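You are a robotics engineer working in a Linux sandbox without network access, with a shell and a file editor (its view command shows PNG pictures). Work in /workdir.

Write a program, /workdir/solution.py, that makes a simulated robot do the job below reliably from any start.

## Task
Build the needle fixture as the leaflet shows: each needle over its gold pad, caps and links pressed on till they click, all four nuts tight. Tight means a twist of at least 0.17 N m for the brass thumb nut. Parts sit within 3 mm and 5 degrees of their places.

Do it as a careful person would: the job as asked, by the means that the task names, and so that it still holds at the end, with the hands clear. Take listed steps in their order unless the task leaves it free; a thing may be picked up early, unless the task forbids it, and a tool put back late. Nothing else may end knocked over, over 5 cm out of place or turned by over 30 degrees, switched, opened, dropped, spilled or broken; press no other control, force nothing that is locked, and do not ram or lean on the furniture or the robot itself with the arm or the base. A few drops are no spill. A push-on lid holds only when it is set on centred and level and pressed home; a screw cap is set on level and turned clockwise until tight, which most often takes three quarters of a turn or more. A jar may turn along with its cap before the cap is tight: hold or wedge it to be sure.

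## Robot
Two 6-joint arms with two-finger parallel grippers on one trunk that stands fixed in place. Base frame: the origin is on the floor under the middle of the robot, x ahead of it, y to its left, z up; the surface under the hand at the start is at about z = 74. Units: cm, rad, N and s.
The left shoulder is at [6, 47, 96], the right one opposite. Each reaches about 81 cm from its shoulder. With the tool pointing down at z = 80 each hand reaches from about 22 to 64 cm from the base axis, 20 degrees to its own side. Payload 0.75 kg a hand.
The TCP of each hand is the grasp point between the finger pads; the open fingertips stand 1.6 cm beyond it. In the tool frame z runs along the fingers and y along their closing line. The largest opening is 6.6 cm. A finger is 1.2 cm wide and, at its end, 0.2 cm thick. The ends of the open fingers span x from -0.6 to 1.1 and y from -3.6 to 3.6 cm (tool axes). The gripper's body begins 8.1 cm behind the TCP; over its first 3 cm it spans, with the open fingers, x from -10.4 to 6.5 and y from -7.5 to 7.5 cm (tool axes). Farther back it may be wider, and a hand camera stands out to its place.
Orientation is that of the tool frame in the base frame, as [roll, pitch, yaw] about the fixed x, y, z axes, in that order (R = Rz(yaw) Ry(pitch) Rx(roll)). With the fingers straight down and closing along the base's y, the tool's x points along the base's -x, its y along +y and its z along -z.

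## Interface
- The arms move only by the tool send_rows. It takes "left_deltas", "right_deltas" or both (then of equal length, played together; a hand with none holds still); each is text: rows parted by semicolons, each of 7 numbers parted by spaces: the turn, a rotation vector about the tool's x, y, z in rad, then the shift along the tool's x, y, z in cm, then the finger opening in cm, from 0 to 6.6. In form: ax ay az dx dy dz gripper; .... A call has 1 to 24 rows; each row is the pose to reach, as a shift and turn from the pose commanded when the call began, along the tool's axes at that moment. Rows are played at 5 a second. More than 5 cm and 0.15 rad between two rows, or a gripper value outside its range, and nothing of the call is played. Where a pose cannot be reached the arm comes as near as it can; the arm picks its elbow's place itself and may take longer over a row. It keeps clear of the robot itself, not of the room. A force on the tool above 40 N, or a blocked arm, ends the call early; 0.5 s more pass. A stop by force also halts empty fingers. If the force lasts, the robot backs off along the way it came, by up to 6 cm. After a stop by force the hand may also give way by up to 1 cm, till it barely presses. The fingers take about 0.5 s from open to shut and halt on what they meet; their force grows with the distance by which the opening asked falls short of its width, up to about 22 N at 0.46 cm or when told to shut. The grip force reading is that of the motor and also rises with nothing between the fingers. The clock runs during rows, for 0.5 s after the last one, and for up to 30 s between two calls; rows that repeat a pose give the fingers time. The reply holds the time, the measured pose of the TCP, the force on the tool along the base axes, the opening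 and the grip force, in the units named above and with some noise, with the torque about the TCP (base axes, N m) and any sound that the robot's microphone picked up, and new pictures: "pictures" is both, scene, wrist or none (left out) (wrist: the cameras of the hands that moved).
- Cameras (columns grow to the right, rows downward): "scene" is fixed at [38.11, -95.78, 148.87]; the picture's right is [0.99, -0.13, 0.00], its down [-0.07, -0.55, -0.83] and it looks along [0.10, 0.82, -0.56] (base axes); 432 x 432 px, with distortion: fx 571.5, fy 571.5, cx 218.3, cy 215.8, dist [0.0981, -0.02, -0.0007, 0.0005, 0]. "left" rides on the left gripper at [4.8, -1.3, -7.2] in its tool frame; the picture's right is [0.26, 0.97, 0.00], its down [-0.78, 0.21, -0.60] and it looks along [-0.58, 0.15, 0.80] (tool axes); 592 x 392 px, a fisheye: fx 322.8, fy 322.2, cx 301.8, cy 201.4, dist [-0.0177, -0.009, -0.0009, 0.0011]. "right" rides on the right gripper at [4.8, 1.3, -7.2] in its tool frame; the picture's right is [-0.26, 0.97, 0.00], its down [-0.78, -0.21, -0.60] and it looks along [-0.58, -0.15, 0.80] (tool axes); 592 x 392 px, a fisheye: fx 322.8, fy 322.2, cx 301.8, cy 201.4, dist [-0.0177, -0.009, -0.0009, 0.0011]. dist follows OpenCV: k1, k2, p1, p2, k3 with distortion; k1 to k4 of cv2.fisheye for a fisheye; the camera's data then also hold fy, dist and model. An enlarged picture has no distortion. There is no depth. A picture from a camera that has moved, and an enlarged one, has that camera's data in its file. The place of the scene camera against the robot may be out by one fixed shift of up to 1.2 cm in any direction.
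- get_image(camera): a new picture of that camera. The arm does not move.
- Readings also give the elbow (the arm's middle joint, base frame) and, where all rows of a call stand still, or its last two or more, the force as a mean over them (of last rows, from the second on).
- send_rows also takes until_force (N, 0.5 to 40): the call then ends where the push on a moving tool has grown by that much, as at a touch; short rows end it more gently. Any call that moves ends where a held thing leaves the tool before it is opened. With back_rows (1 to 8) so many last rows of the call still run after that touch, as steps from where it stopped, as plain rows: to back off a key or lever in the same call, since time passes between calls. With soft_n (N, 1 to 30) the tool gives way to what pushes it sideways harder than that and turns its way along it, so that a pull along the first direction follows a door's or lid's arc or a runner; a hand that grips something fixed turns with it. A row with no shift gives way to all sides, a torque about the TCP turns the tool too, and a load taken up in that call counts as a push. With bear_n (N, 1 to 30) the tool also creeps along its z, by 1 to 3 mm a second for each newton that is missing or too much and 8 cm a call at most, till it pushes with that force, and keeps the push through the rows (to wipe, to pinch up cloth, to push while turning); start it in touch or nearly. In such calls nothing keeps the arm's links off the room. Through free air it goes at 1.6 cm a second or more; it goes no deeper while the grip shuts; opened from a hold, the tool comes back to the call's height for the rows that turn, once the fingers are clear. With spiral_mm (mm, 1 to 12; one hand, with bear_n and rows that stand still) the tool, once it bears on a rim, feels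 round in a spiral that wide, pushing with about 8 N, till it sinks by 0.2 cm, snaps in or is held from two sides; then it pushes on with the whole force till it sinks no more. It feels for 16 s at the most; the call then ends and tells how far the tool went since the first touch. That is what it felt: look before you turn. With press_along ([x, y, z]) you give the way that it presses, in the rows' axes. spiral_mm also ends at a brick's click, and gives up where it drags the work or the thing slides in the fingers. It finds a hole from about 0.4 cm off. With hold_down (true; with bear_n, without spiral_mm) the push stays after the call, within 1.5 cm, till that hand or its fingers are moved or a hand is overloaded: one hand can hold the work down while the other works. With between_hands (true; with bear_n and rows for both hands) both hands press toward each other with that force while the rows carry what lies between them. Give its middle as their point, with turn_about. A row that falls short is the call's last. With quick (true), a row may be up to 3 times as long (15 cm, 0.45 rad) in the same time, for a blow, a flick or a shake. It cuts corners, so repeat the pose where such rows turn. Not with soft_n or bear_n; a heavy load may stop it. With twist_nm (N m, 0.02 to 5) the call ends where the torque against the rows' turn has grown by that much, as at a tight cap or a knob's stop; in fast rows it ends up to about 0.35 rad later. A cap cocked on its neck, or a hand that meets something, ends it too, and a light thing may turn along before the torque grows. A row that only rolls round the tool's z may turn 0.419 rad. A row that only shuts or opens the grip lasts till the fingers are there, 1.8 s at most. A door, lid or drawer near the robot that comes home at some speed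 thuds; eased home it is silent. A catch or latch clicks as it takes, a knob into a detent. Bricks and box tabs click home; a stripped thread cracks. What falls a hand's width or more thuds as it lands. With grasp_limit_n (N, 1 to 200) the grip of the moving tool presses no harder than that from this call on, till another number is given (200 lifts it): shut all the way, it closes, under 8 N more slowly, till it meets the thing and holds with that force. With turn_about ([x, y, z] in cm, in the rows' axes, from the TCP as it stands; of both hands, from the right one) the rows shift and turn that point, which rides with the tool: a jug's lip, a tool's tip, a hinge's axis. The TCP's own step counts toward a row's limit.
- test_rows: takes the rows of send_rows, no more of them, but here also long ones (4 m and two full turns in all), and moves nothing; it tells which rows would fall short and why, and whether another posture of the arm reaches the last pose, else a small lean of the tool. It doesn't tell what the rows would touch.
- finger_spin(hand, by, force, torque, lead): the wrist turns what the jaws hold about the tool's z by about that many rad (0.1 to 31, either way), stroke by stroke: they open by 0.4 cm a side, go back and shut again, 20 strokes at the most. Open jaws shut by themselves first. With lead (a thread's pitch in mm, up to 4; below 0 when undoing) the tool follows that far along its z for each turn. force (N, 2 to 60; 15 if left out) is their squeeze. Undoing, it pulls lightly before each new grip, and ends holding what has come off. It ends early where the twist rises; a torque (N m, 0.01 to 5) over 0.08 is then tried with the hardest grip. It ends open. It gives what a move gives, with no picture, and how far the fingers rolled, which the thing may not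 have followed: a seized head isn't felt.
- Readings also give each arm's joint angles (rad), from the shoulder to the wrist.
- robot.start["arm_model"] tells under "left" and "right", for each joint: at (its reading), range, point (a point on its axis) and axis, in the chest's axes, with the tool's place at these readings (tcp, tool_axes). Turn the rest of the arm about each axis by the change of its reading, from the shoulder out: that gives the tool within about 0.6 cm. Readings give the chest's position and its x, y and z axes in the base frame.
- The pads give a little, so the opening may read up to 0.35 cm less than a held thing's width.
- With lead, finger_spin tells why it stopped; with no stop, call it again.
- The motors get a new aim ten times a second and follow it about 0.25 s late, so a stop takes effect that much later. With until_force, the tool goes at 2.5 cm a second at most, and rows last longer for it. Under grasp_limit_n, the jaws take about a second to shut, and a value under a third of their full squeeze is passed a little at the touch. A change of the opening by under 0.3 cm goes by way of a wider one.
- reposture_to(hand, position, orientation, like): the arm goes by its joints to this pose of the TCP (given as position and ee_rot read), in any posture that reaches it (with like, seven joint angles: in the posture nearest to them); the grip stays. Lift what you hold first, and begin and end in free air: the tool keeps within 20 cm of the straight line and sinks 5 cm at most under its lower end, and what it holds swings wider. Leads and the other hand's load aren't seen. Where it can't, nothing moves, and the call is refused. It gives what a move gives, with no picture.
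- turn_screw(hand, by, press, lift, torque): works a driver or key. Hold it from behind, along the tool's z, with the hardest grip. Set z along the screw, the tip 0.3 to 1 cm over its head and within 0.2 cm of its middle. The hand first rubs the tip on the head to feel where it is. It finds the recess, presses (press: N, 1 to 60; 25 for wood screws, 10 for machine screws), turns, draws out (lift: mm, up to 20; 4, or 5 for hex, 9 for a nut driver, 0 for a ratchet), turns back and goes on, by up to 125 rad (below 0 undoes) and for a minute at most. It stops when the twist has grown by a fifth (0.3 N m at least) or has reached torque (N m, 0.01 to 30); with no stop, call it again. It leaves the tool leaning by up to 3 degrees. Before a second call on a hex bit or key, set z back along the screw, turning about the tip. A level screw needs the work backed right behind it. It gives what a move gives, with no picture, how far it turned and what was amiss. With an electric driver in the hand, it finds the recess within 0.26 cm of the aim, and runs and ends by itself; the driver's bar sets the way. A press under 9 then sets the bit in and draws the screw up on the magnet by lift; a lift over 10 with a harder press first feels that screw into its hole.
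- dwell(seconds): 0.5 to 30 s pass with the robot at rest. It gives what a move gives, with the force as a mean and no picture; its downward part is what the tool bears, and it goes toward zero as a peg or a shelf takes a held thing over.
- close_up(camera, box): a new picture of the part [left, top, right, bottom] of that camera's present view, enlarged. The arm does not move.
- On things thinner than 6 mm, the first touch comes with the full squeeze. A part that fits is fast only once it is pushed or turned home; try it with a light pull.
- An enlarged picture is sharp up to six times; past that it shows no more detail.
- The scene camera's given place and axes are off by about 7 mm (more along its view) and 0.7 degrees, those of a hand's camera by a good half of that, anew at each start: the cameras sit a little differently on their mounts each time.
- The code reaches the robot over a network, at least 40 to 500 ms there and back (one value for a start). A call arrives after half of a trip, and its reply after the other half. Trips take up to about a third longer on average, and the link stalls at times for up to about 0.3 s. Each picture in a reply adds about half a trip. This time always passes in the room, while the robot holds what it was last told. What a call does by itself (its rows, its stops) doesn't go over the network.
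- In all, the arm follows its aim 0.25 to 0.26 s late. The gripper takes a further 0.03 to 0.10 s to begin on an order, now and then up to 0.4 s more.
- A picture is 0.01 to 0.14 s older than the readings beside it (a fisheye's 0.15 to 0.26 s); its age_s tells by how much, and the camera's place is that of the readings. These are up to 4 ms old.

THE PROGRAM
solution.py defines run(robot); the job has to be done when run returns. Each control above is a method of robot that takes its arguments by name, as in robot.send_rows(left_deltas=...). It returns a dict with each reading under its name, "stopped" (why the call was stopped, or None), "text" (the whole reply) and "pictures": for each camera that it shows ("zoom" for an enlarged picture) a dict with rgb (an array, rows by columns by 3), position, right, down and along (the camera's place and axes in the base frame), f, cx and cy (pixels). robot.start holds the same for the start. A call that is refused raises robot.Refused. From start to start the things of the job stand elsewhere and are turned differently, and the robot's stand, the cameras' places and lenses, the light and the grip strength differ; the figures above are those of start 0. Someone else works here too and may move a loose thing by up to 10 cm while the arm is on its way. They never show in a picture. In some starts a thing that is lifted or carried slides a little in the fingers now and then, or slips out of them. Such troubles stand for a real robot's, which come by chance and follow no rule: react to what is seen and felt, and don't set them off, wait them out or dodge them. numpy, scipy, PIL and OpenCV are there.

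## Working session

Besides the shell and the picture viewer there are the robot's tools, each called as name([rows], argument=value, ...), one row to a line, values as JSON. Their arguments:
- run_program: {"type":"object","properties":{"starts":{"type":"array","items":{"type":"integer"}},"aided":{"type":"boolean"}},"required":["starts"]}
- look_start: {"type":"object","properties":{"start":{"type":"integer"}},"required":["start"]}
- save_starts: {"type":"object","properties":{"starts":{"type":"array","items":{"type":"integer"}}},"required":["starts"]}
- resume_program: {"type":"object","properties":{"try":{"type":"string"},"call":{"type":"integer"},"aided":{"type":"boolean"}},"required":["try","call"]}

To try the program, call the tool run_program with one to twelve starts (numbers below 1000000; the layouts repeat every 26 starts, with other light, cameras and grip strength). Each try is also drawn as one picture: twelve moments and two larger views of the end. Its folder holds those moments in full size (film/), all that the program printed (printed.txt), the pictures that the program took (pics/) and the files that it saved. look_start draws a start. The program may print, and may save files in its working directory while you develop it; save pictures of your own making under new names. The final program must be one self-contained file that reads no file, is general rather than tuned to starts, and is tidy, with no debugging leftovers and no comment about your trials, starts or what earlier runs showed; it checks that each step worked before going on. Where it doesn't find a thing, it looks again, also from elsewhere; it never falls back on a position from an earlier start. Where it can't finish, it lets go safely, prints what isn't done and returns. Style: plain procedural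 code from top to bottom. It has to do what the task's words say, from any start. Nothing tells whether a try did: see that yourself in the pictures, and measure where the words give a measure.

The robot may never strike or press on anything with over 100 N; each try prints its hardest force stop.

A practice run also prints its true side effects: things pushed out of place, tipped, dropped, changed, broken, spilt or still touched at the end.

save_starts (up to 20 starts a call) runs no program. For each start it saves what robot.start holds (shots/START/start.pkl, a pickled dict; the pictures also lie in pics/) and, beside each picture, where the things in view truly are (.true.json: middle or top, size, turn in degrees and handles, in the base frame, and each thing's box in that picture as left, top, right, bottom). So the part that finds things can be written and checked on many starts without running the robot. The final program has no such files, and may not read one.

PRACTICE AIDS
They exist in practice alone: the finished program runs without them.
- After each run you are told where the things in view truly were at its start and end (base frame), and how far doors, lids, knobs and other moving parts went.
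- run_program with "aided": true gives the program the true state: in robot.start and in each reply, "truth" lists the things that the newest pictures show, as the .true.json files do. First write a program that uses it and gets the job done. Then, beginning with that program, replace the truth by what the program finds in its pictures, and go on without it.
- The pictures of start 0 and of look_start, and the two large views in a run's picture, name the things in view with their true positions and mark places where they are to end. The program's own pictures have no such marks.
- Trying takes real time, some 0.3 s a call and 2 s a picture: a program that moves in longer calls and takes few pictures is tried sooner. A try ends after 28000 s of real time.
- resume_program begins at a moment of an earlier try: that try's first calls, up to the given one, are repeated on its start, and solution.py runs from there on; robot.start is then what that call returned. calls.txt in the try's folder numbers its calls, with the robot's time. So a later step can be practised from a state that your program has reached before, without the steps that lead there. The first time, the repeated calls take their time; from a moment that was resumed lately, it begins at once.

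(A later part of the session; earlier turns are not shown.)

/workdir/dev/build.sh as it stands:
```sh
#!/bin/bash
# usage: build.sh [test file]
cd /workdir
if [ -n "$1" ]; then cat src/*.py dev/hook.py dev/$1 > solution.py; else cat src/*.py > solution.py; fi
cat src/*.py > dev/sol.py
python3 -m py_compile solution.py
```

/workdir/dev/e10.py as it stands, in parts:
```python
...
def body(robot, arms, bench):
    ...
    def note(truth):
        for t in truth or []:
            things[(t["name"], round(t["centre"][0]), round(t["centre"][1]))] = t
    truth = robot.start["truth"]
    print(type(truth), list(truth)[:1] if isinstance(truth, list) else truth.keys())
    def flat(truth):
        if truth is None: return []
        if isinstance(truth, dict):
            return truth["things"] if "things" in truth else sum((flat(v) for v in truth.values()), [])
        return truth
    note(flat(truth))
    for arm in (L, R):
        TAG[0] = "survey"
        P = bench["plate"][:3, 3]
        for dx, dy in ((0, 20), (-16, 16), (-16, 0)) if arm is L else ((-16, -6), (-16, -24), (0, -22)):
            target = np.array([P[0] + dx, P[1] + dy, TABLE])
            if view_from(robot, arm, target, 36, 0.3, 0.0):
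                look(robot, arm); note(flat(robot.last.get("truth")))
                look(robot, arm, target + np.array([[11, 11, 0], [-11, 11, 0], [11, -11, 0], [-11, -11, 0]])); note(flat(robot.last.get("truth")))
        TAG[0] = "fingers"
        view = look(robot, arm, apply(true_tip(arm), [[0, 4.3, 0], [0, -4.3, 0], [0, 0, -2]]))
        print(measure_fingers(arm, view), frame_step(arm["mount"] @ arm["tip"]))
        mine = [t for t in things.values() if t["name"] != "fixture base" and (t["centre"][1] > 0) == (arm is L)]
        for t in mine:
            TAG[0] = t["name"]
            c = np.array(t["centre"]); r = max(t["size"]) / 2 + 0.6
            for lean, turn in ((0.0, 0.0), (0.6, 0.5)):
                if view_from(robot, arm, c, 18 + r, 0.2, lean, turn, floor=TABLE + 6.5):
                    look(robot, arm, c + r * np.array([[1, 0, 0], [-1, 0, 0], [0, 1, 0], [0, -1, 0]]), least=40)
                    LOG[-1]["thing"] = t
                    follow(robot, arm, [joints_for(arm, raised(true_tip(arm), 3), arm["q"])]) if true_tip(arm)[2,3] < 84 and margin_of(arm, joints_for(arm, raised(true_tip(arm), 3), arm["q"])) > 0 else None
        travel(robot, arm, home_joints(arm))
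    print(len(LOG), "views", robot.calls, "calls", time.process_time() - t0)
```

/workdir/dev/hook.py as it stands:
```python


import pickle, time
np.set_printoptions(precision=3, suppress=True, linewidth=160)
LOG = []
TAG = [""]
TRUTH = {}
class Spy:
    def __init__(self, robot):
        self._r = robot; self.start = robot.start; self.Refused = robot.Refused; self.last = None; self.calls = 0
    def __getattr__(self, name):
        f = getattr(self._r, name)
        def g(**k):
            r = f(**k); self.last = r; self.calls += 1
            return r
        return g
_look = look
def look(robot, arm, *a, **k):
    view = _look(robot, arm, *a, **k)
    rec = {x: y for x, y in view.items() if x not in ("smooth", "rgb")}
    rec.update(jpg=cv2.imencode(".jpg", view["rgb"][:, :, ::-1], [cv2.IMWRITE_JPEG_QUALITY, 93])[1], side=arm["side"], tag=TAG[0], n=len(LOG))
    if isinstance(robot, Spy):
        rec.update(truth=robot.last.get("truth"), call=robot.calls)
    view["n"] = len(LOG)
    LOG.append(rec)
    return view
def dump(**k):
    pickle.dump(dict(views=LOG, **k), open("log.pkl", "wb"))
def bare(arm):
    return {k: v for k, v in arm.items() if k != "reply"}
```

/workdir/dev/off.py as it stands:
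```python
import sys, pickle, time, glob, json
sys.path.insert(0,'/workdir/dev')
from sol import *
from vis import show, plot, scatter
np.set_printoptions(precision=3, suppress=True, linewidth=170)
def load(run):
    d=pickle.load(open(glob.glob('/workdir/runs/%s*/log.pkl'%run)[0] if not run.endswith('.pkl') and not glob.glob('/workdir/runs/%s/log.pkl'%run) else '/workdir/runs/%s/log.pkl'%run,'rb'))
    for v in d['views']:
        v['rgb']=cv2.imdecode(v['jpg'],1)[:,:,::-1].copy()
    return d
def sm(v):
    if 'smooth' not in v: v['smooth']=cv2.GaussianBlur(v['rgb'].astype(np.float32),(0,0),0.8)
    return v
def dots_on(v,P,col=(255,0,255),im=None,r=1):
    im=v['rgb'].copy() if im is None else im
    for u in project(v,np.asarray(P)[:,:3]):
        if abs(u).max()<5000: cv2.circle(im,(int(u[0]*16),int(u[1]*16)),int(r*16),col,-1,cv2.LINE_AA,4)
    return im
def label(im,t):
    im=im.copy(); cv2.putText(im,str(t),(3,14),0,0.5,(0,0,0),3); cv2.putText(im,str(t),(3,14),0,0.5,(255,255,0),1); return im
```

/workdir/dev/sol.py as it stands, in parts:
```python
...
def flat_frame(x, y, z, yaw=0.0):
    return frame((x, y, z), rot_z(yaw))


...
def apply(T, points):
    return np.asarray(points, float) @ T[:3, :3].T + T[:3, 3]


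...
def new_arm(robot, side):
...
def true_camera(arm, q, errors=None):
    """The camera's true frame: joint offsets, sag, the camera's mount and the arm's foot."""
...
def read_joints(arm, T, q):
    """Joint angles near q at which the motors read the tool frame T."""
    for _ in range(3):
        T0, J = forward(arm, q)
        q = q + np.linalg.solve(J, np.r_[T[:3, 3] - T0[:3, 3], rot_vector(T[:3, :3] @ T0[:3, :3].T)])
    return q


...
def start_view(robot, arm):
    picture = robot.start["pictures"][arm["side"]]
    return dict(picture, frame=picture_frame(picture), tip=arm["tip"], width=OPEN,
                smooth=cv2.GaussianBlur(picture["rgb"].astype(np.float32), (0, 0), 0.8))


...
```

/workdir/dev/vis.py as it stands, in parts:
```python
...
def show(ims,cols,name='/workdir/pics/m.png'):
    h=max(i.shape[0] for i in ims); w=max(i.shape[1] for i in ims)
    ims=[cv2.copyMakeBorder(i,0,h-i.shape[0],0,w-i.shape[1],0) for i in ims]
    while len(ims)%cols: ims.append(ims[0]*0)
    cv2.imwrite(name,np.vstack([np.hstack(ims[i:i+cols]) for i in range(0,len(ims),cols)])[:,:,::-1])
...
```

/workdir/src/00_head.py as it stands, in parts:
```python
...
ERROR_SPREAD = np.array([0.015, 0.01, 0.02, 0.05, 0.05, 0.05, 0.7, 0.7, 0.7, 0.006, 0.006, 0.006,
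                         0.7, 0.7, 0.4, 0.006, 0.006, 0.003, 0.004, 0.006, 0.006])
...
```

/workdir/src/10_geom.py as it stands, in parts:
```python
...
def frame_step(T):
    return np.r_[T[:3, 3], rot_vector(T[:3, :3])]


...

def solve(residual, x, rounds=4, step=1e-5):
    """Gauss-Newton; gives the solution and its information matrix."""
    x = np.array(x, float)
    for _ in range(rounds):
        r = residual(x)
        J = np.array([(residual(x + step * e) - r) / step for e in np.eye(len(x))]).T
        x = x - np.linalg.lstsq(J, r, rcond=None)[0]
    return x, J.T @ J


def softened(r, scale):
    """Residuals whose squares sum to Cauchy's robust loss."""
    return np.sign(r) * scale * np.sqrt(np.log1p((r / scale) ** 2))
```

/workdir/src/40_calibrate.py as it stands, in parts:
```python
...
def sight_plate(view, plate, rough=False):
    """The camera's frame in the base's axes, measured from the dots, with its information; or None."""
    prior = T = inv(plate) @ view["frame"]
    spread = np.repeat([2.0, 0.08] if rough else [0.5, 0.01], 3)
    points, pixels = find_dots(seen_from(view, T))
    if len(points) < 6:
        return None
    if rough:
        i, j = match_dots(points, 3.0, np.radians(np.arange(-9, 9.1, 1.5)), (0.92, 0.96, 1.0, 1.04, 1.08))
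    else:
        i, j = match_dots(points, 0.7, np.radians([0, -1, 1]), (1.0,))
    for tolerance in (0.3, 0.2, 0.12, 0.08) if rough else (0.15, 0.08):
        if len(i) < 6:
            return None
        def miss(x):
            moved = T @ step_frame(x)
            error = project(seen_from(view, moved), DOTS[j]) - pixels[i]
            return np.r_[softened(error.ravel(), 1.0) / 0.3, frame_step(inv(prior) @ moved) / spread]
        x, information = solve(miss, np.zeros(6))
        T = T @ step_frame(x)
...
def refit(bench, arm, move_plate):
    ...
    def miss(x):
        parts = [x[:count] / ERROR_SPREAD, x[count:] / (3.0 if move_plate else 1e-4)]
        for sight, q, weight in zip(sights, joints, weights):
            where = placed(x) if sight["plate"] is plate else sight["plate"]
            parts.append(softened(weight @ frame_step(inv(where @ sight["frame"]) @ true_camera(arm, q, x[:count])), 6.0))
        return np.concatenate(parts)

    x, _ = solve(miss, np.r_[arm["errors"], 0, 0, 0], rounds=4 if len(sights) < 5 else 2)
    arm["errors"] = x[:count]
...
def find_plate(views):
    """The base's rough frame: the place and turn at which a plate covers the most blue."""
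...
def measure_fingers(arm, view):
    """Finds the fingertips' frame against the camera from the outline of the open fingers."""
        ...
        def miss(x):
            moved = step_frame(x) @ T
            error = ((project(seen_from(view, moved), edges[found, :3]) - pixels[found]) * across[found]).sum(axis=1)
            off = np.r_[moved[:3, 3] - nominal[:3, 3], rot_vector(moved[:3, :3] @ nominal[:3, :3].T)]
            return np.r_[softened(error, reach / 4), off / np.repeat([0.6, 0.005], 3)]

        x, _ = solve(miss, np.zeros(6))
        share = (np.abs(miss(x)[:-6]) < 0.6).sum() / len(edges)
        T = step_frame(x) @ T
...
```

```bash
cd /workdir; python3 - <<'EOF'
import re
p='src/10_geom.py'; s=open(p).read()
i=s.index('def solve(')
s=s[:i]+'''def solve(residual, x, scale, rounds=4, step=1e-5):
    """Least squares on residual(x) = (misses, priors), trusting misses over scale less; gives x and its information."""
    x = np.array(x, float)
    for _ in range(rounds):
        misses, priors = residual(x)
        r = np.r_[misses, priors]
        weight = np.r_[1 / np.sqrt(1 + (misses / scale) ** 2), np.ones(len(priors))]
        J = np.array([(np.concatenate(residual(x + step * e)) - r) * weight / step for e in np.eye(len(x))]).T
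        x = x - np.linalg.lstsq(J, r * weight, rcond=None)[0]
    return x, J.T @ J
'''
open(p,'w').write(s)
p='src/40_calibrate.py'; s=open(p).read()
s=s.replace('''            return np.r_[softened(error.ravel(), 1.0) / 0.3, frame_step(inv(prior) @ moved) / spread]
        x, information = solve(miss, np.zeros(6))''','''            return error.ravel() / 0.3, frame_step(inv(prior) @ moved) / spread

        x, information = solve(miss, np.zeros(6), 30 * tolerance, rounds=5)''')
s=s.replace('''            return None
        def miss(x):''','''            return None

        def miss(x):''')
s=s.replace('''        parts = [x[:count] / ERROR_SPREAD, x[count:] / (3.0 if move_plate else 1e-4)]
''','''        parts = []
''')
s=s.replace('''            parts.append(softened(weight @ frame_step(inv(where @ sight["frame"]) @ true_camera(arm, q, x[:count])), 6.0))
        return np.concatenate(parts)

    x, _ = solve(miss, np.r_[arm["errors"], 0, 0, 0], rounds=4 if len(sights) < 5 else 2)''','''            parts.append(weight @ frame_step(inv(where @ sight["frame"]) @ true_camera(arm, q, x[:count])))
        return np.concatenate(parts), np.r_[x[:count] / ERROR_SPREAD, x[count:] / (3.0 if move_plate else 1e-4)]

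    x, _ = solve(miss, np.r_[arm["errors"], 0, 0, 0], 8.0, rounds=4 if len(sights) < 5 else 2)''')
s=s.replace('''            return np.r_[softened(error, reach / 4), off / np.repeat([0.6, 0.005], 3)]

        x, _ = solve(miss, np.zeros(6))
        share = (np.abs(miss(x)[:-6]) < 0.6).sum() / len(edges)''','''            return error, off / np.repeat([0.6, 0.005], 3)

        x, _ = solve(miss, np.zeros(6), reach / 4)
        share = (np.abs(miss(x)[0]) < 1.0).sum() / len(edges)''')
open(p,'w').write(s)
EOF
dev/build.sh e10.py; cd dev; cat > t2.py <<'EOF'
from off import *
for run in ('012_start0','012_start4','012_start9'):
  d=load(run)
  for k in (0,2,4):
    v=d['views'][k]; z=d['views'][k+1]
    pl=find_plate([v]); t=time.time()
    s=sight_plate(z,pl,True); print(frame_step(pl), s['count'], frame_step(z['frame']@inv(s['frame'])), time.time()-t)
class R: pass
for st in (0,4,9):
  r=R(); r.start=pickle.load(open('../shots/%d/start.pkl'%st,'rb'))
  for side in ('left','right'):
    arm=new_arm(r,side); v=start_view(r,arm); print(measure_fingers(arm,v), frame_step(arm['mount']@arm['tip']))
EOF
python3 t2.py
```

```text
[53.5 -1.5 75.   0.   0.   0. ] 113 [54.458 -0.847 73.931  0.018  0.042  0.043] 1.979477882385254
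[54.  -2.5 75.   0.   0.   0. ] 99 [55.361 -1.794 73.667 -0.004  0.036  0.023] 1.7534489631652832
[54.  -1.5 75.   0.   0.   0. ] 111 [54.551 -0.669 74.541  0.022  0.027  0.033] 1.7895009517669678
[58.5   1.   75.    0.    0.    0.14] 111 [57.214  0.778 75.972 -0.002 -0.077  0.107] 1.6232314109802246
[57.    1.   75.    0.    0.    0.14] 109 [56.851  0.776 76.165 -0.01  -0.073  0.119] 1.6179187297821045
[57.    0.5  75.    0.    0.    0.14] 112 [56.803  0.235 75.749 -0.018 -0.089  0.105] 1.6927638053894043
[56.5  11.   75.    0.    0.   -0.07] 111 [54.82  10.244 76.461  0.02  -0.048  0.051] 1.7587599754333496
[56.5   11.5   75.     0.     0.     0.209] 105 [54.772 10.657 76.366  0.019 -0.045  0.057] 1.6454033851623535
[55.5  10.   75.    0.    0.    0.07] 110 [55.232  9.381 76.117  0.013 -0.054  0.042] 1.749119520187378
True [ 0.751 -0.111  1.887  0.003  0.    -0.002]
True [ 0.204 -0.265  2.307  0.001 -0.001 -0.004]
True [ 0.627  0.209  1.898  0.     0.002 -0.005]
True [ 0.073 -0.858  1.834  0.001 -0.     0.001]
True [ 0.413 -0.211  1.398  0.002 -0.     0.001]
True [ 0.787  0.405  1.222 -0.001 -0.001 -0.001]
```

```bash
cd /workdir; python3 - <<'EOF'
p='dev/e10.py'; s=open(p).read()
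s=s.replace('''            c = np.array(t["centre"]); r''','''            c = apply(G, t["centre"]); r''')
s=s.replace('''    note(flat(truth))
''','''    note(flat(truth))
    b = [t for t in things.values() if t["name"] == "fixture base"][0]
    G = bench["plate"] @ inv(flat_frame(b["centre"][0], b["centre"][1], 75, np.radians(b["yaw"] + 90)))
    bench["G"] = G
''')
open(p,'w').write(s)
EOF
dev/build.sh e10.py
```

```text
(no output)
```

run_program(starts=[0,4,9], aided=true)

```text
start 0: the program ran to its end; ended at 192 s after 125 calls; force stops 0; side effects: none; picture: runs/013_start0/film.png
truly, at the start (base frame, cm): fixture base middle [55.5, -1.5, 76.5], turned -90.0 degrees; board nest middle [40.9, 4.7, 74.6], turned -87.0 degrees; red test board middle [40.1, -11.9, 74.8], turned -126.0 degrees; steel pillar middle [41.7, -26.0, 75.2], turned -49.0 degrees; red needle arm middle [57.5, 15.7, 75.9], turned -1.0 degrees; steel pillar middle [33.0, -15.9, 75.2], turned 176.0 degrees; yellow needle arm middle [51.3, 14.7, 75.9], turned -168.0 degrees; steel pillar middle [47.5, -27.9, 75.2], turned -116.0 degrees; green needle arm middle [64.0, 19.3, 75.9], turned -169.0 degrees; steel pillar middle [55.3, -17.3, 75.2], turned 155.0 degrees; black needle arm middle [33.3, 7.7, 74.5], turned -18.0 degrees; white retaining cap middle [33.0, -2.4, 74.8], turned -99.0 degrees; white retaining cap middle [50.0, -17.4, 74.8], turned -72.0 degrees; brass thumb nut middle [59.6, -24.0, 75.0], turned -5.0 degrees; brass thumb nut middle [39.8, -21.0, 75.0], turned -9.0 degrees; brass thumb nut middle [32.5, -20.9, 75.0], turned 22.0 degrees
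truly, at the end (base frame, cm): fixture base middle [55.5, -1.5, 76.5], turned -90.0 degrees; board nest middle [40.9, 4.7, 74.6], turned -87.0 degrees; red test board middle [40.1, -11.9, 74.8], turned -126.0 degrees; steel pillar middle [41.7, -26.0, 75.2], turned -49.0 degrees; red needle arm middle [57.5, 15.7, 75.9], turned -1.0 degrees; steel pillar middle [33.0, -15.9, 75.2], turned 176.0 degrees; yellow needle arm middle [51.3, 14.7, 75.9], turned -168.0 degrees; steel pillar middle [47.5, -27.9, 75.2], turned -116.0 degrees; green needle arm middle [64.0, 19.3, 75.9], turned -169.0 degrees; steel pillar middle [55.3, -17.3, 75.2], turned 155.0 degrees; black needle arm middle [33.3, 7.7, 74.5], turned -18.0 degrees; white retaining cap middle [33.0, -2.4, 74.8], turned -99.0 degrees; white retaining cap middle [50.0, -17.4, 74.8], turned -72.0 degrees; brass thumb nut middle [59.6, -24.0, 75.0], turned -5.0 degrees; brass thumb nut middle [39.8, -21.0, 75.0], turned -9.0 degrees; brass thumb nut middle [32.5, -20.9, 75.0], turned 22.0 degrees
True [ 0.751 -0.111  1.887  0.003  0.    -0.002]
True [ 0.204 -0.265  2.307  0.001 -0.001 -0.004]
located True [55.992 -1.387 75.     0.     0.     0.05 ]
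cal True [56.398 -2.277 75.     0.     0.    -0.011] [113, 112, 109, 111, 110, 117, 109, 110] 12.998001412
cal True [105, 110, 103, 104, 108, 101, 114] 21.71668191
<class 'list'> [{'name': 'fixture base', 'centre': [55.5, -1.5, 76.5], 'size': [20.0, 15.0, 5.1], 'yaw': -90.0, 'tilt': 0, 'foot_top_z': [74.0, 79.1]}]
True [ 0.782 -0.071  1.934  0.003  0.003  0.001]
True [ 0.192 -0.313  2.39   0.    -0.    -0.006]
60 views 125 calls 26.163423354

start 4: the program ran to its end; ended at 170 s after 116 calls; force stops 0; side effects: none; picture: runs/013_start4/film.png
truly, at the start (base frame, cm): fixture base middle [55.5, -1.5, 76.5], turned -90.0 degrees; board nest middle [41.5, 3.7, 74.6], turned -87.0 degrees; red test board middle [41.0, -9.0, 74.8], turned -94.0 degrees; steel pillar middle [32.2, 8.5, 75.2], turned -148.0 degrees; red needle arm middle [57.1, 16.8, 75.9], turned -49.0 degrees; steel pillar middle [46.5, -16.2, 75.2], turned 48.0 degrees; yellow needle arm middle [42.6, 8.9, 75.0], turned -28.0 degrees; steel pillar middle [31.0, -15.5, 75.2], turned 2.0 degrees; green needle arm middle [59.9, 25.3, 74.5], turned -179.0 degrees; steel pillar middle [63.2, -24.6, 75.2], turned -156.0 degrees; black needle arm middle [63.8, 19.5, 76.1], turned 175.0 degrees; white retaining cap middle [33.6, -6.7, 74.8], turned -108.0 degrees; white retaining cap middle [34.2, -26.5, 74.8], turned -6.0 degrees; brass thumb nut middle [39.5, -25.3, 75.0], turned -156.0 degrees; brass thumb nut middle [51.5, -25.0, 75.0], turned 9.0 degrees; brass thumb nut middle [41.9, -18.9, 75.0], turned -84.0 degrees
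truly, at the end (base frame, cm): fixture base middle [55.5, -1.5, 76.5], turned -90.0 degrees; board nest middle [41.5, 3.7, 74.6], turned -87.0 degrees; red test board middle [41.0, -9.0, 74.8], turned -94.0 degrees; steel pillar middle [32.2, 8.5, 75.2], turned -148.0 degrees; red needle arm middle [57.1, 16.8, 75.9], turned -49.0 degrees; steel pillar middle [46.5, -16.2, 75.2], turned 48.0 degrees; yellow needle arm middle [42.6, 8.9, 75.0], turned -28.0 degrees; steel pillar middle [31.0, -15.5, 75.2], turned 2.0 degrees; green needle arm middle [59.9, 25.3, 74.5], turned -179.0 degrees; steel pillar middle [63.2, -24.6, 75.2], turned -156.0 degrees; black needle arm middle [63.8, 19.5, 76.1], turned 175.0 degrees; white retaining cap middle [33.6, -6.7, 74.8], turned -108.0 degrees; white retaining cap middle [34.2, -26.5, 74.8], turned -6.0 degrees; brass thumb nut middle [39.5, -25.3, 75.0], turned -156.0 degrees; brass thumb nut middle [51.5, -25.0, 75.0], turned 9.0 degrees; brass thumb nut middle [41.9, -18.9, 75.0], turned -84.0 degrees
True [ 0.627  0.209  1.898  0.     0.002 -0.005]
True [ 0.073 -0.858  1.834  0.001 -0.     0.001]
located True [54.59   0.388 75.     0.     0.     0.091]
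cal True [54.011 -0.442 75.     0.     0.     0.009] [111, 111, 107, 112, 114, 116, 100, 111] 12.827075744
cal True [102, 107, 103, 102, 108, 98, 114] 21.68871269
<class 'list'> [{'name': 'fixture base', 'centre': [55.5, -1.5, 76.5], 'size': [20.0, 15.0, 5.1], 'yaw': -90.0, 'tilt': 0, 'foot_top_z': [74.0, 79.1]}]
True [ 0.618  0.216  1.9    0.002  0.002 -0.   ]
True [ 0.053 -0.903  1.901  0.     0.001  0.   ]
60 views 116 calls 26.142177954

start 9: the program ran to its end; ended at 178 s after 116 calls; force stops 0; side effects: none; picture: runs/013_start9/film.png
truly, at the start (base frame, cm): fixture base middle [55.5, 8.5, 76.5], turned -90.0 degrees; board nest middle [39.5, 15.7, 74.6], turned -97.0 degrees; red test board middle [42.9, 1.9, 74.8], turned -95.0 degrees; steel pillar middle [59.6, -10.8, 75.2], turned -71.0 degrees; red needle arm middle [52.9, 34.2, 74.5], turned -83.0 degrees; steel pillar middle [31.3, 12.9, 75.2], turned 99.0 degrees; yellow needle arm middle [64.9, 34.4, 74.5], turned 2.0 degrees; steel pillar middle [44.8, -7.0, 75.2], turned 12.0 degrees; green needle arm middle [58.7, 22.9, 75.2], turned 131.0 degrees; steel pillar middle [65.0, -4.4, 75.2], turned -87.0 degrees; black needle arm middle [52.2, 26.3, 75.9], turned 0.0 degrees; white retaining cap middle [32.5, 20.9, 74.8], turned 2.0 degrees; white retaining cap middle [34.3, -5.9, 74.8], turned -162.0 degrees; brass thumb nut middle [54.0, -8.1, 75.0], turned -163.0 degrees; brass thumb nut middle [36.6, -12.2, 75.0], turned -19.0 degrees; brass thumb nut middle [40.5, -16.8, 75.0], turned 3.0 degrees
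truly, at the end (base frame, cm): fixture base middle [55.5, 8.5, 76.5], turned -90.0 degrees; board nest middle [39.5, 15.7, 74.6], turned -97.0 degrees; red test board middle [42.9, 1.9, 74.8], turned -95.0 degrees; steel pillar middle [59.6, -10.8, 75.2], turned -71.0 degrees; red needle arm middle [52.9, 34.2, 74.5], turned -83.0 degrees; steel pillar middle [31.3, 12.9, 75.2], turned 99.0 degrees; yellow needle arm middle [64.9, 34.4, 74.5], turned 2.0 degrees; steel pillar middle [44.8, -7.0, 75.2], turned 12.0 degrees; green needle arm middle [58.7, 22.9, 75.2], turned 131.0 degrees; steel pillar middle [65.0, -4.4, 75.2], turned -87.0 degrees; black needle arm middle [52.2, 26.3, 75.9], turned 0.0 degrees; white retaining cap middle [32.5, 20.9, 74.8], turned 2.0 degrees; white retaining cap middle [34.3, -5.9, 74.8], turned -162.0 degrees; brass thumb nut middle [54.0, -8.1, 75.0], turned -163.0 degrees; brass thumb nut middle [40.5, -16.8, 75.0], turned 3.0 degrees; brass thumb nut middle [49.7, -10.5, 75.0], turned -98.0 degrees
True [ 0.413 -0.211  1.398  0.002 -0.     0.001]
True [ 0.787  0.405  1.222 -0.001 -0.001 -0.001]
located True [53.327  9.393 75.     0.     0.     0.043]
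cal True [54.318  8.921 75.     0.     0.     0.005] [113, 113, 110, 104, 108, 112, 107, 112] 12.740831665
cal True [107, 113, 102, 105, 102, 108, 102] 21.364497494
<class 'list'> [{'name': 'fixture base', 'centre': [55.5, 8.5, 76.5], 'size': [20.0, 15.0, 5.1], 'yaw': -90.0, 'tilt': 0, 'foot_top_z': [74.0, 79.1]}]
True [ 0.399 -0.188  1.449  0.005  0.002  0.003]
True [ 0.841  0.423  1.269 -0.005 -0.001 -0.003]
60 views 116 calls 25.811524065
```

```bash
cd /workdir/dev; cat > t2.py <<'EOF'
from off import *
import sys
ims=[]
for run in ('013_start0',):
  d=load(run)
  for side,arm in d['arms'].items():
    print(side, arm['errors'])
    print(arm['range'].T)
    for s in arm['sights']:
        q=read_joints(arm, s["read"] @ inv(arm["mount"]), s["q"])
        e=frame_step(inv(s['plate']@s['frame'])@true_camera(arm,q)); print('   ',e[:3]*10, e[3:]*1000)
  for v in d['views']:
    if 'thing' in v:
        ims.append(label(cv2.resize(v['rgb'],(296,296),interpolation=cv2.INTER_AREA),'%d %s'%(v['n'],v['tag'])))
show(ims,6)
EOF
python3 t2.py
```

```text
left [ 0.012  0.004 -0.003 -0.002 -0.001 -0.01  -0.419  0.08  -0.244 -0.002 -0.005  0.     1.327 -0.216 -0.07   0.    -0.002 -0.     0.001  0.002 -0.001]
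[[-3.054 -1.815  0.035 -3.054 -1.833 -3.054]
 [ 3.054  1.222  3.107  3.054  2.199  3.054]]
    [-0.018  0.188  0.011] [-0.97  -0.134 -0.4  ]
    [-0.02  -0.06  -0.004] [0.173 0.045 0.148]
    [-0.08   0.079 -0.083] [0.154 0.285 0.362]
    [ 0.14  -0.1    0.161] [ 0.02  -0.297 -0.382]
    [-0.087 -0.039 -0.029] [ 0.366 -0.003  0.28 ]
    [-0.059  0.037 -0.112] [0.535 0.16  0.265]
    [ 0.142 -0.05   0.037] [ 0.094 -0.071 -0.377]
right [ 0.     0.004 -0.006 -0.042 -0.009  0.052  0.084  0.299 -0.68  -0.001 -0.002  0.001 -0.001  0.    -0.079 -0.003 -0.001 -0.     0.001  0.002  0.003]
[[-3.054 -1.815  0.035 -3.054 -1.833 -3.054]
 [ 3.054  1.222  3.107  3.054  2.199  3.054]]
    [ 0.042 -0.04  -0.004] [ 0.449 -0.256 -0.119]
    [-0.3   -0.015 -0.125] [ 0.107 -0.066  0.053]
    [-0.066  0.192  0.018] [-0.528  0.225 -0.701]
    [0.385 0.02  0.049] [1.346 0.274 1.86 ]
    [-0.105 -0.101  0.29 ] [-2.327 -0.728 -0.911]
    [ 0.181  0.167 -0.194] [ 1.024 -0.119  0.422]
    [-0.15  -0.077 -0.177] [ 0.808  0.472 -0.254]
    [ 0.068 -0.114  0.123] [-0.902  0.088 -0.327]
```

View /workdir/pics/m.png

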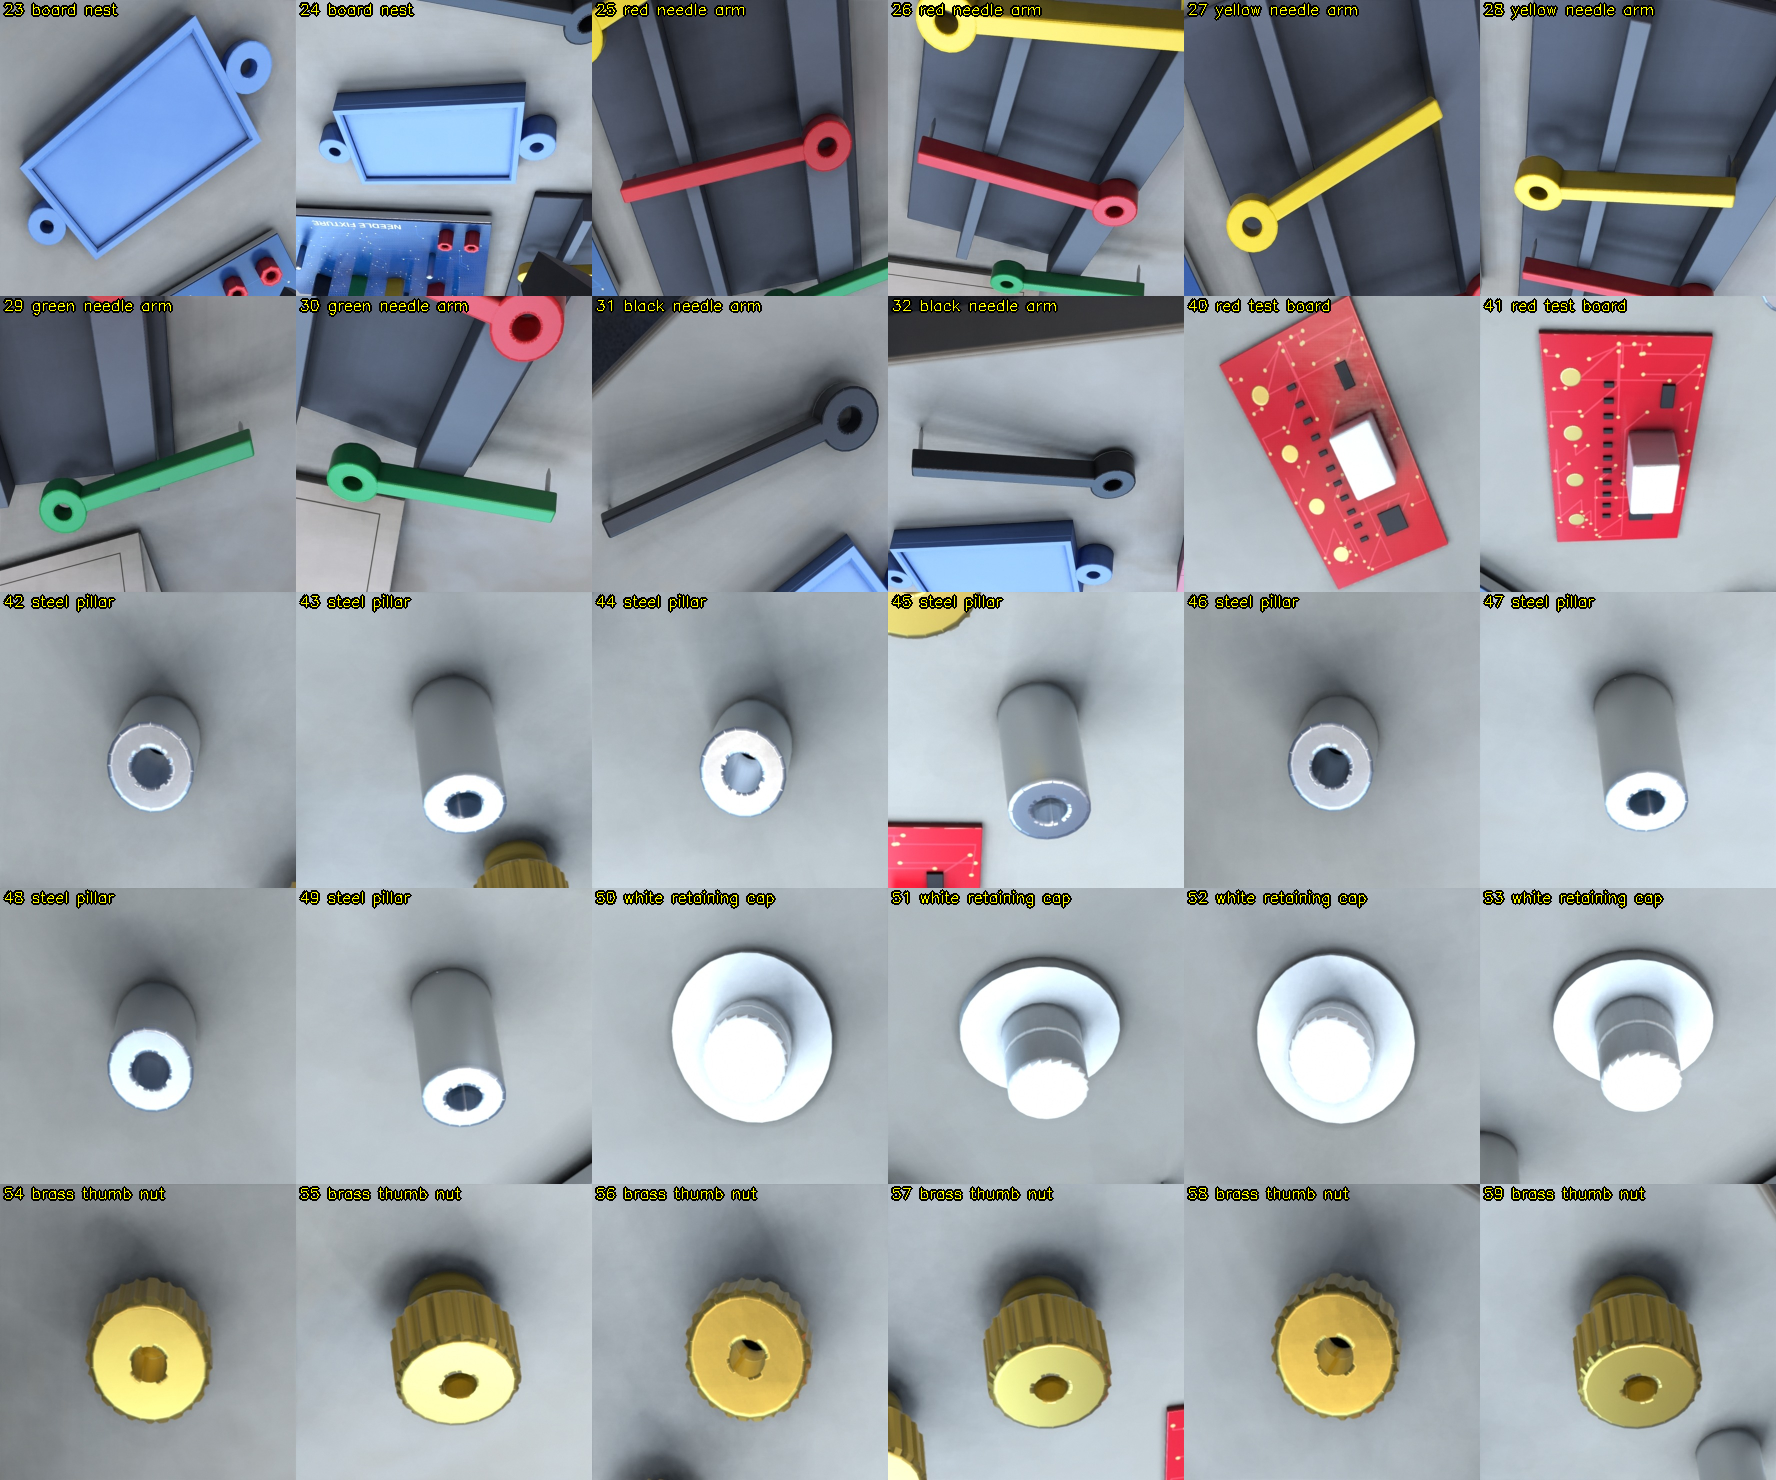

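```bash
cd /workdir/dev; cat > t2.py <<'EOF'
from off import *
ims=[]
for run in ('013_start9',):
  d=load(run)
  for v in d['views']:
    if v['tag']=='survey' and v['rgb'].shape[0]==592:
        ims.append(label(v['rgb'],'%d %s'%(v['n'],v['tag'])))
        for t in v['truth']:
            if 'link' in t['name']: print(v['n'],t)
show(ims,3)
for run in ('013_start0','013_start4','013_start9'):
  d=load(run)
  print([ (v['n'],v['tag']) for v in d['views'] if 'link' in v['tag']])
  print({t['name'] for v in d['views'] for t in v['truth'] or []})
EOF
python3 t2.py
```

```text
[]
{'yellow needle arm', 'brass thumb nut', 'board nest', 'green needle arm', 'white retaining cap', 'red test board', 'fixture base', 'steel pillar', 'black needle arm', 'red needle arm'}
[]
{'yellow needle arm', 'brass thumb nut', 'board nest', 'green needle arm', 'white retaining cap', 'red test board', 'fixture base', 'steel pillar', 'black needle arm', 'red needle arm'}
[]
{'yellow needle arm', 'brass thumb nut', 'board nest', 'green needle arm', 'white retaining cap', 'red test board', 'fixture base', 'steel pillar', 'black needle arm', 'red needle arm'}
```

View /workdir/pics/m.png

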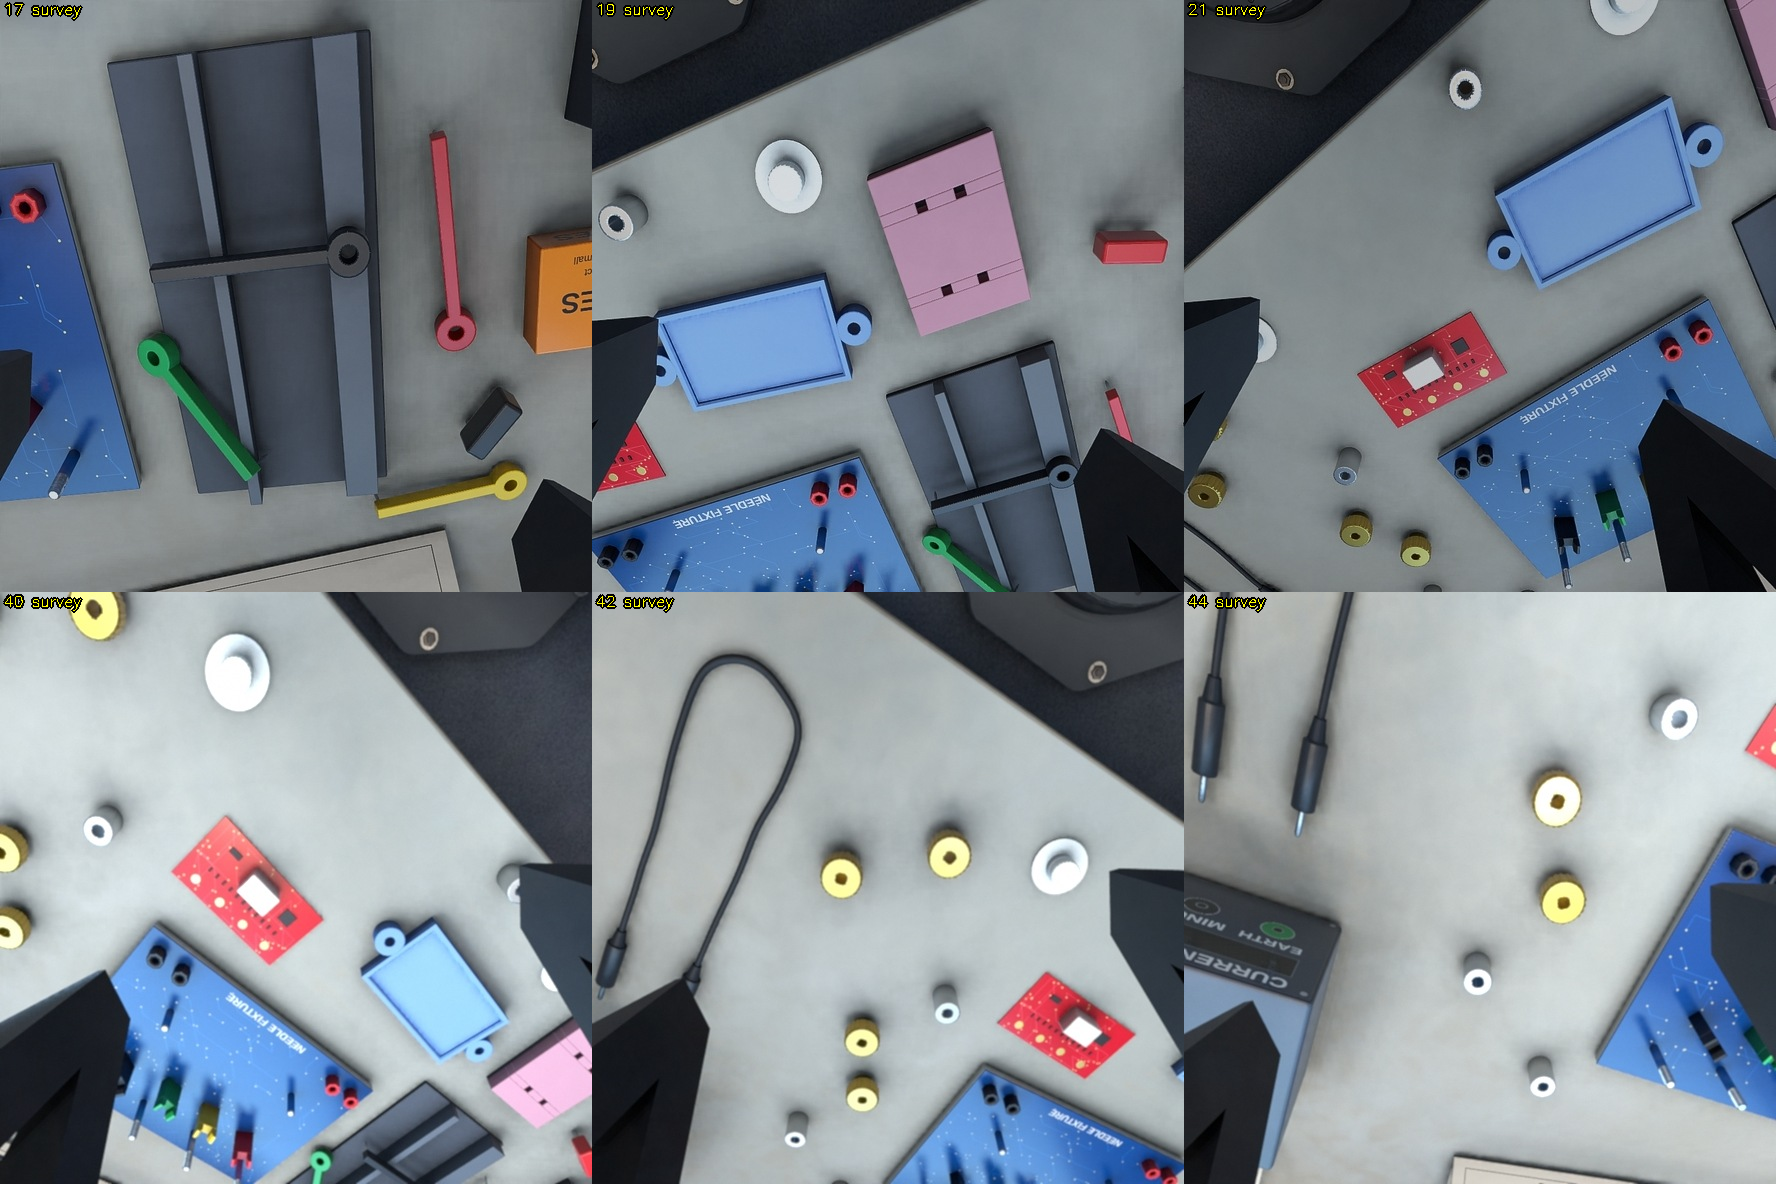

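```bash
cd /workdir/dev; cat > t2.py <<'EOF'
from off import *
for st in range(20):
    th={}
    for f in glob.glob('../shots/%d/pics/*.true.json'%st):
        for t in json.load(open(f))['things']: th[(t['name'],tuple(t['centre']))]=t
    b=[t for t in th.values() if t['name']=='fixture base'][0]['centre']
    s='%2d base %s '%(st,b[:2])
    for t in th.values():
        if 'needle' in t['name'] or 'link' in t['name']: s+='| %s (%.0f,%.0f,%.1f) y%d t%d '%(t['name'][0]+('L' if 'link' in t['name'] else ''),t['centre'][0]-b[0],t['centre'][1]-b[1],t['centre'][2],t['yaw'],t['tilt'])
        elif t['tilt']>1 or t['foot_top_z'][0]>74.05: s+='| !%s t%d z%.1f'%(t['name'],t['tilt'],t['foot_top_z'][0])
    print(s)
    for t in th.values():
        if 'link' in t['name']: print(t)
EOF
python3 t2.py
```

```text
 0 base [55.5, -1.5] | r (2,17,75.9) y-1 t0 | y (-4,16,75.9) y-168 t0 | g (8,21,75.9) y-169 t0 | b (-22,9,74.5) y-18 t9 
 1 base [55.5, 8.5] | r (0,18,75.9) y3 t0 | y (-11,27,74.5) y-81 t10 | g (6,19,75.9) y0 t0 | b (-15,8,75.1) y-54 t0 
 2 base [60.5, -6.5] | r (-15,8,74.5) y-51 t9 | y (-8,18,75.9) y0 t0 | g (-22,26,74.5) y87 t10 | b (-0,17,75.6) y-69 t39 
 3 base [55.5, -6.5] | r (4,18,75.9) y2 t0 | y (-25,8,74.5) y-179 t10 | g (-8,18,75.6) y-166 t9 | b (-16,11,74.9) y74 t15 
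 4 base [55.5, -1.5] | r (2,18,75.9) y-49 t0 | y (-13,10,75.0) y-28 t18 | g (4,27,74.5) y-179 t10 | b (8,21,76.1) y175 t23 
 5 base [55.5, -1.5] | r (-12,27,74.5) y80 t9 | y (-8,18,75.9) y0 t0 | g (7,21,75.9) y-52 t0 | b (-0,22,75.9) y-4 t27 
 6 base [55.5, 8.5] | r (1,17,75.9) y-154 t29 | y (-6,18,75.9) y11 t0 | g (8,28,75.6) y172 t8 | b (-18,10,75.1) y-52 t0 
 7 base [55.5, -1.5] | r (9,28,74.5) y-168 t9 | y (-7,26,74.5) y-79 t10 | g (-9,6,74.6) y95 t90 | b (-3,18,75.9) y0 t0 
 8 base [55.5, -1.5] | r (13,28,74.5) y-63 t9 | y (-12,10,75.4) y30 t80 | g (5,16,76.0) y-9 t25 | b (-3,18,75.9) y0 t0 
 9 base [55.5, 8.5] | r (-3,26,74.5) y-83 t9 | y (9,26,74.5) y2 t10 | g (3,14,75.2) y131 t29 | b (-3,18,75.9) y0 t0 
10 base [55.5, -1.5] | r (-0,21,75.9) y179 t0 | y (-8,18,75.9) y0 t0 | g (6,23,75.6) y125 t16 | b (-4,20,75.9) y-175 t0 
11 base [55.5, 3.5] | r (-7,17,75.9) y-26 t0 | y (-12,27,74.5) y-82 t10 | g (7,16,75.9) y-28 t0 | b (-20,5,74.5) y-165 t9 
12 base [55.5, -11.5] | r (6,18,74.7) y92 t5 | y (-22,2,74.5) y-53 t10 | g (7,26,74.5) y-70 t10 | b (-3,18,75.9) y0 t0 
13 base [55.5, 8.5] | r (-7,23,75.9) y-176 t0 | y (-14,10,75.1) y115 t0 | g (2,20,75.8) y-127 t8 | b (16,28,74.5) y173 t9 
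14 base [55.5, -1.5] | r (1,18,75.9) y0 t0 | y (-16,0,75.1) y13 t0 | g (9,27,74.5) y168 t10 | b (-4,20,75.9) y144 t0 
15 base [55.5, -1.5] | r (1,18,75.9) y0 t0 | y (7,29,74.5) y112 t10 | g (-6,19,75.0) y94 t10 | b (-14,7,75.1) y-142 t0 
16 base [55.5, -1.5] | r (1,18,75.9) y0 t0 | y (-17,10,74.5) y124 t10 | g (6,18,75.9) y0 t0 | b (-9,16,75.9) y12 t0 
17 base [50.5, -16.5] | r (4,24,74.5) y-85 t9 | y (-13,5,74.5) y-78 t10 | g (5,17,75.9) y-1 t0 | b (-2,16,75.1) y172 t90 
18 base [55.5, -1.5] | r (1,18,75.9) y0 t0 | y (13,27,74.5) y-154 t10 | g (-12,2,74.5) y-37 t10 | b (-6,21,75.9) y-130 t0 
19 base [55.5, -1.5] | r (4,17,75.8) y-124 t6 | y (-18,6,75.1) y-16 t0 | g (18,26,74.5) y-108 t10 | b (-3,18,75.9) y0 t0 
```

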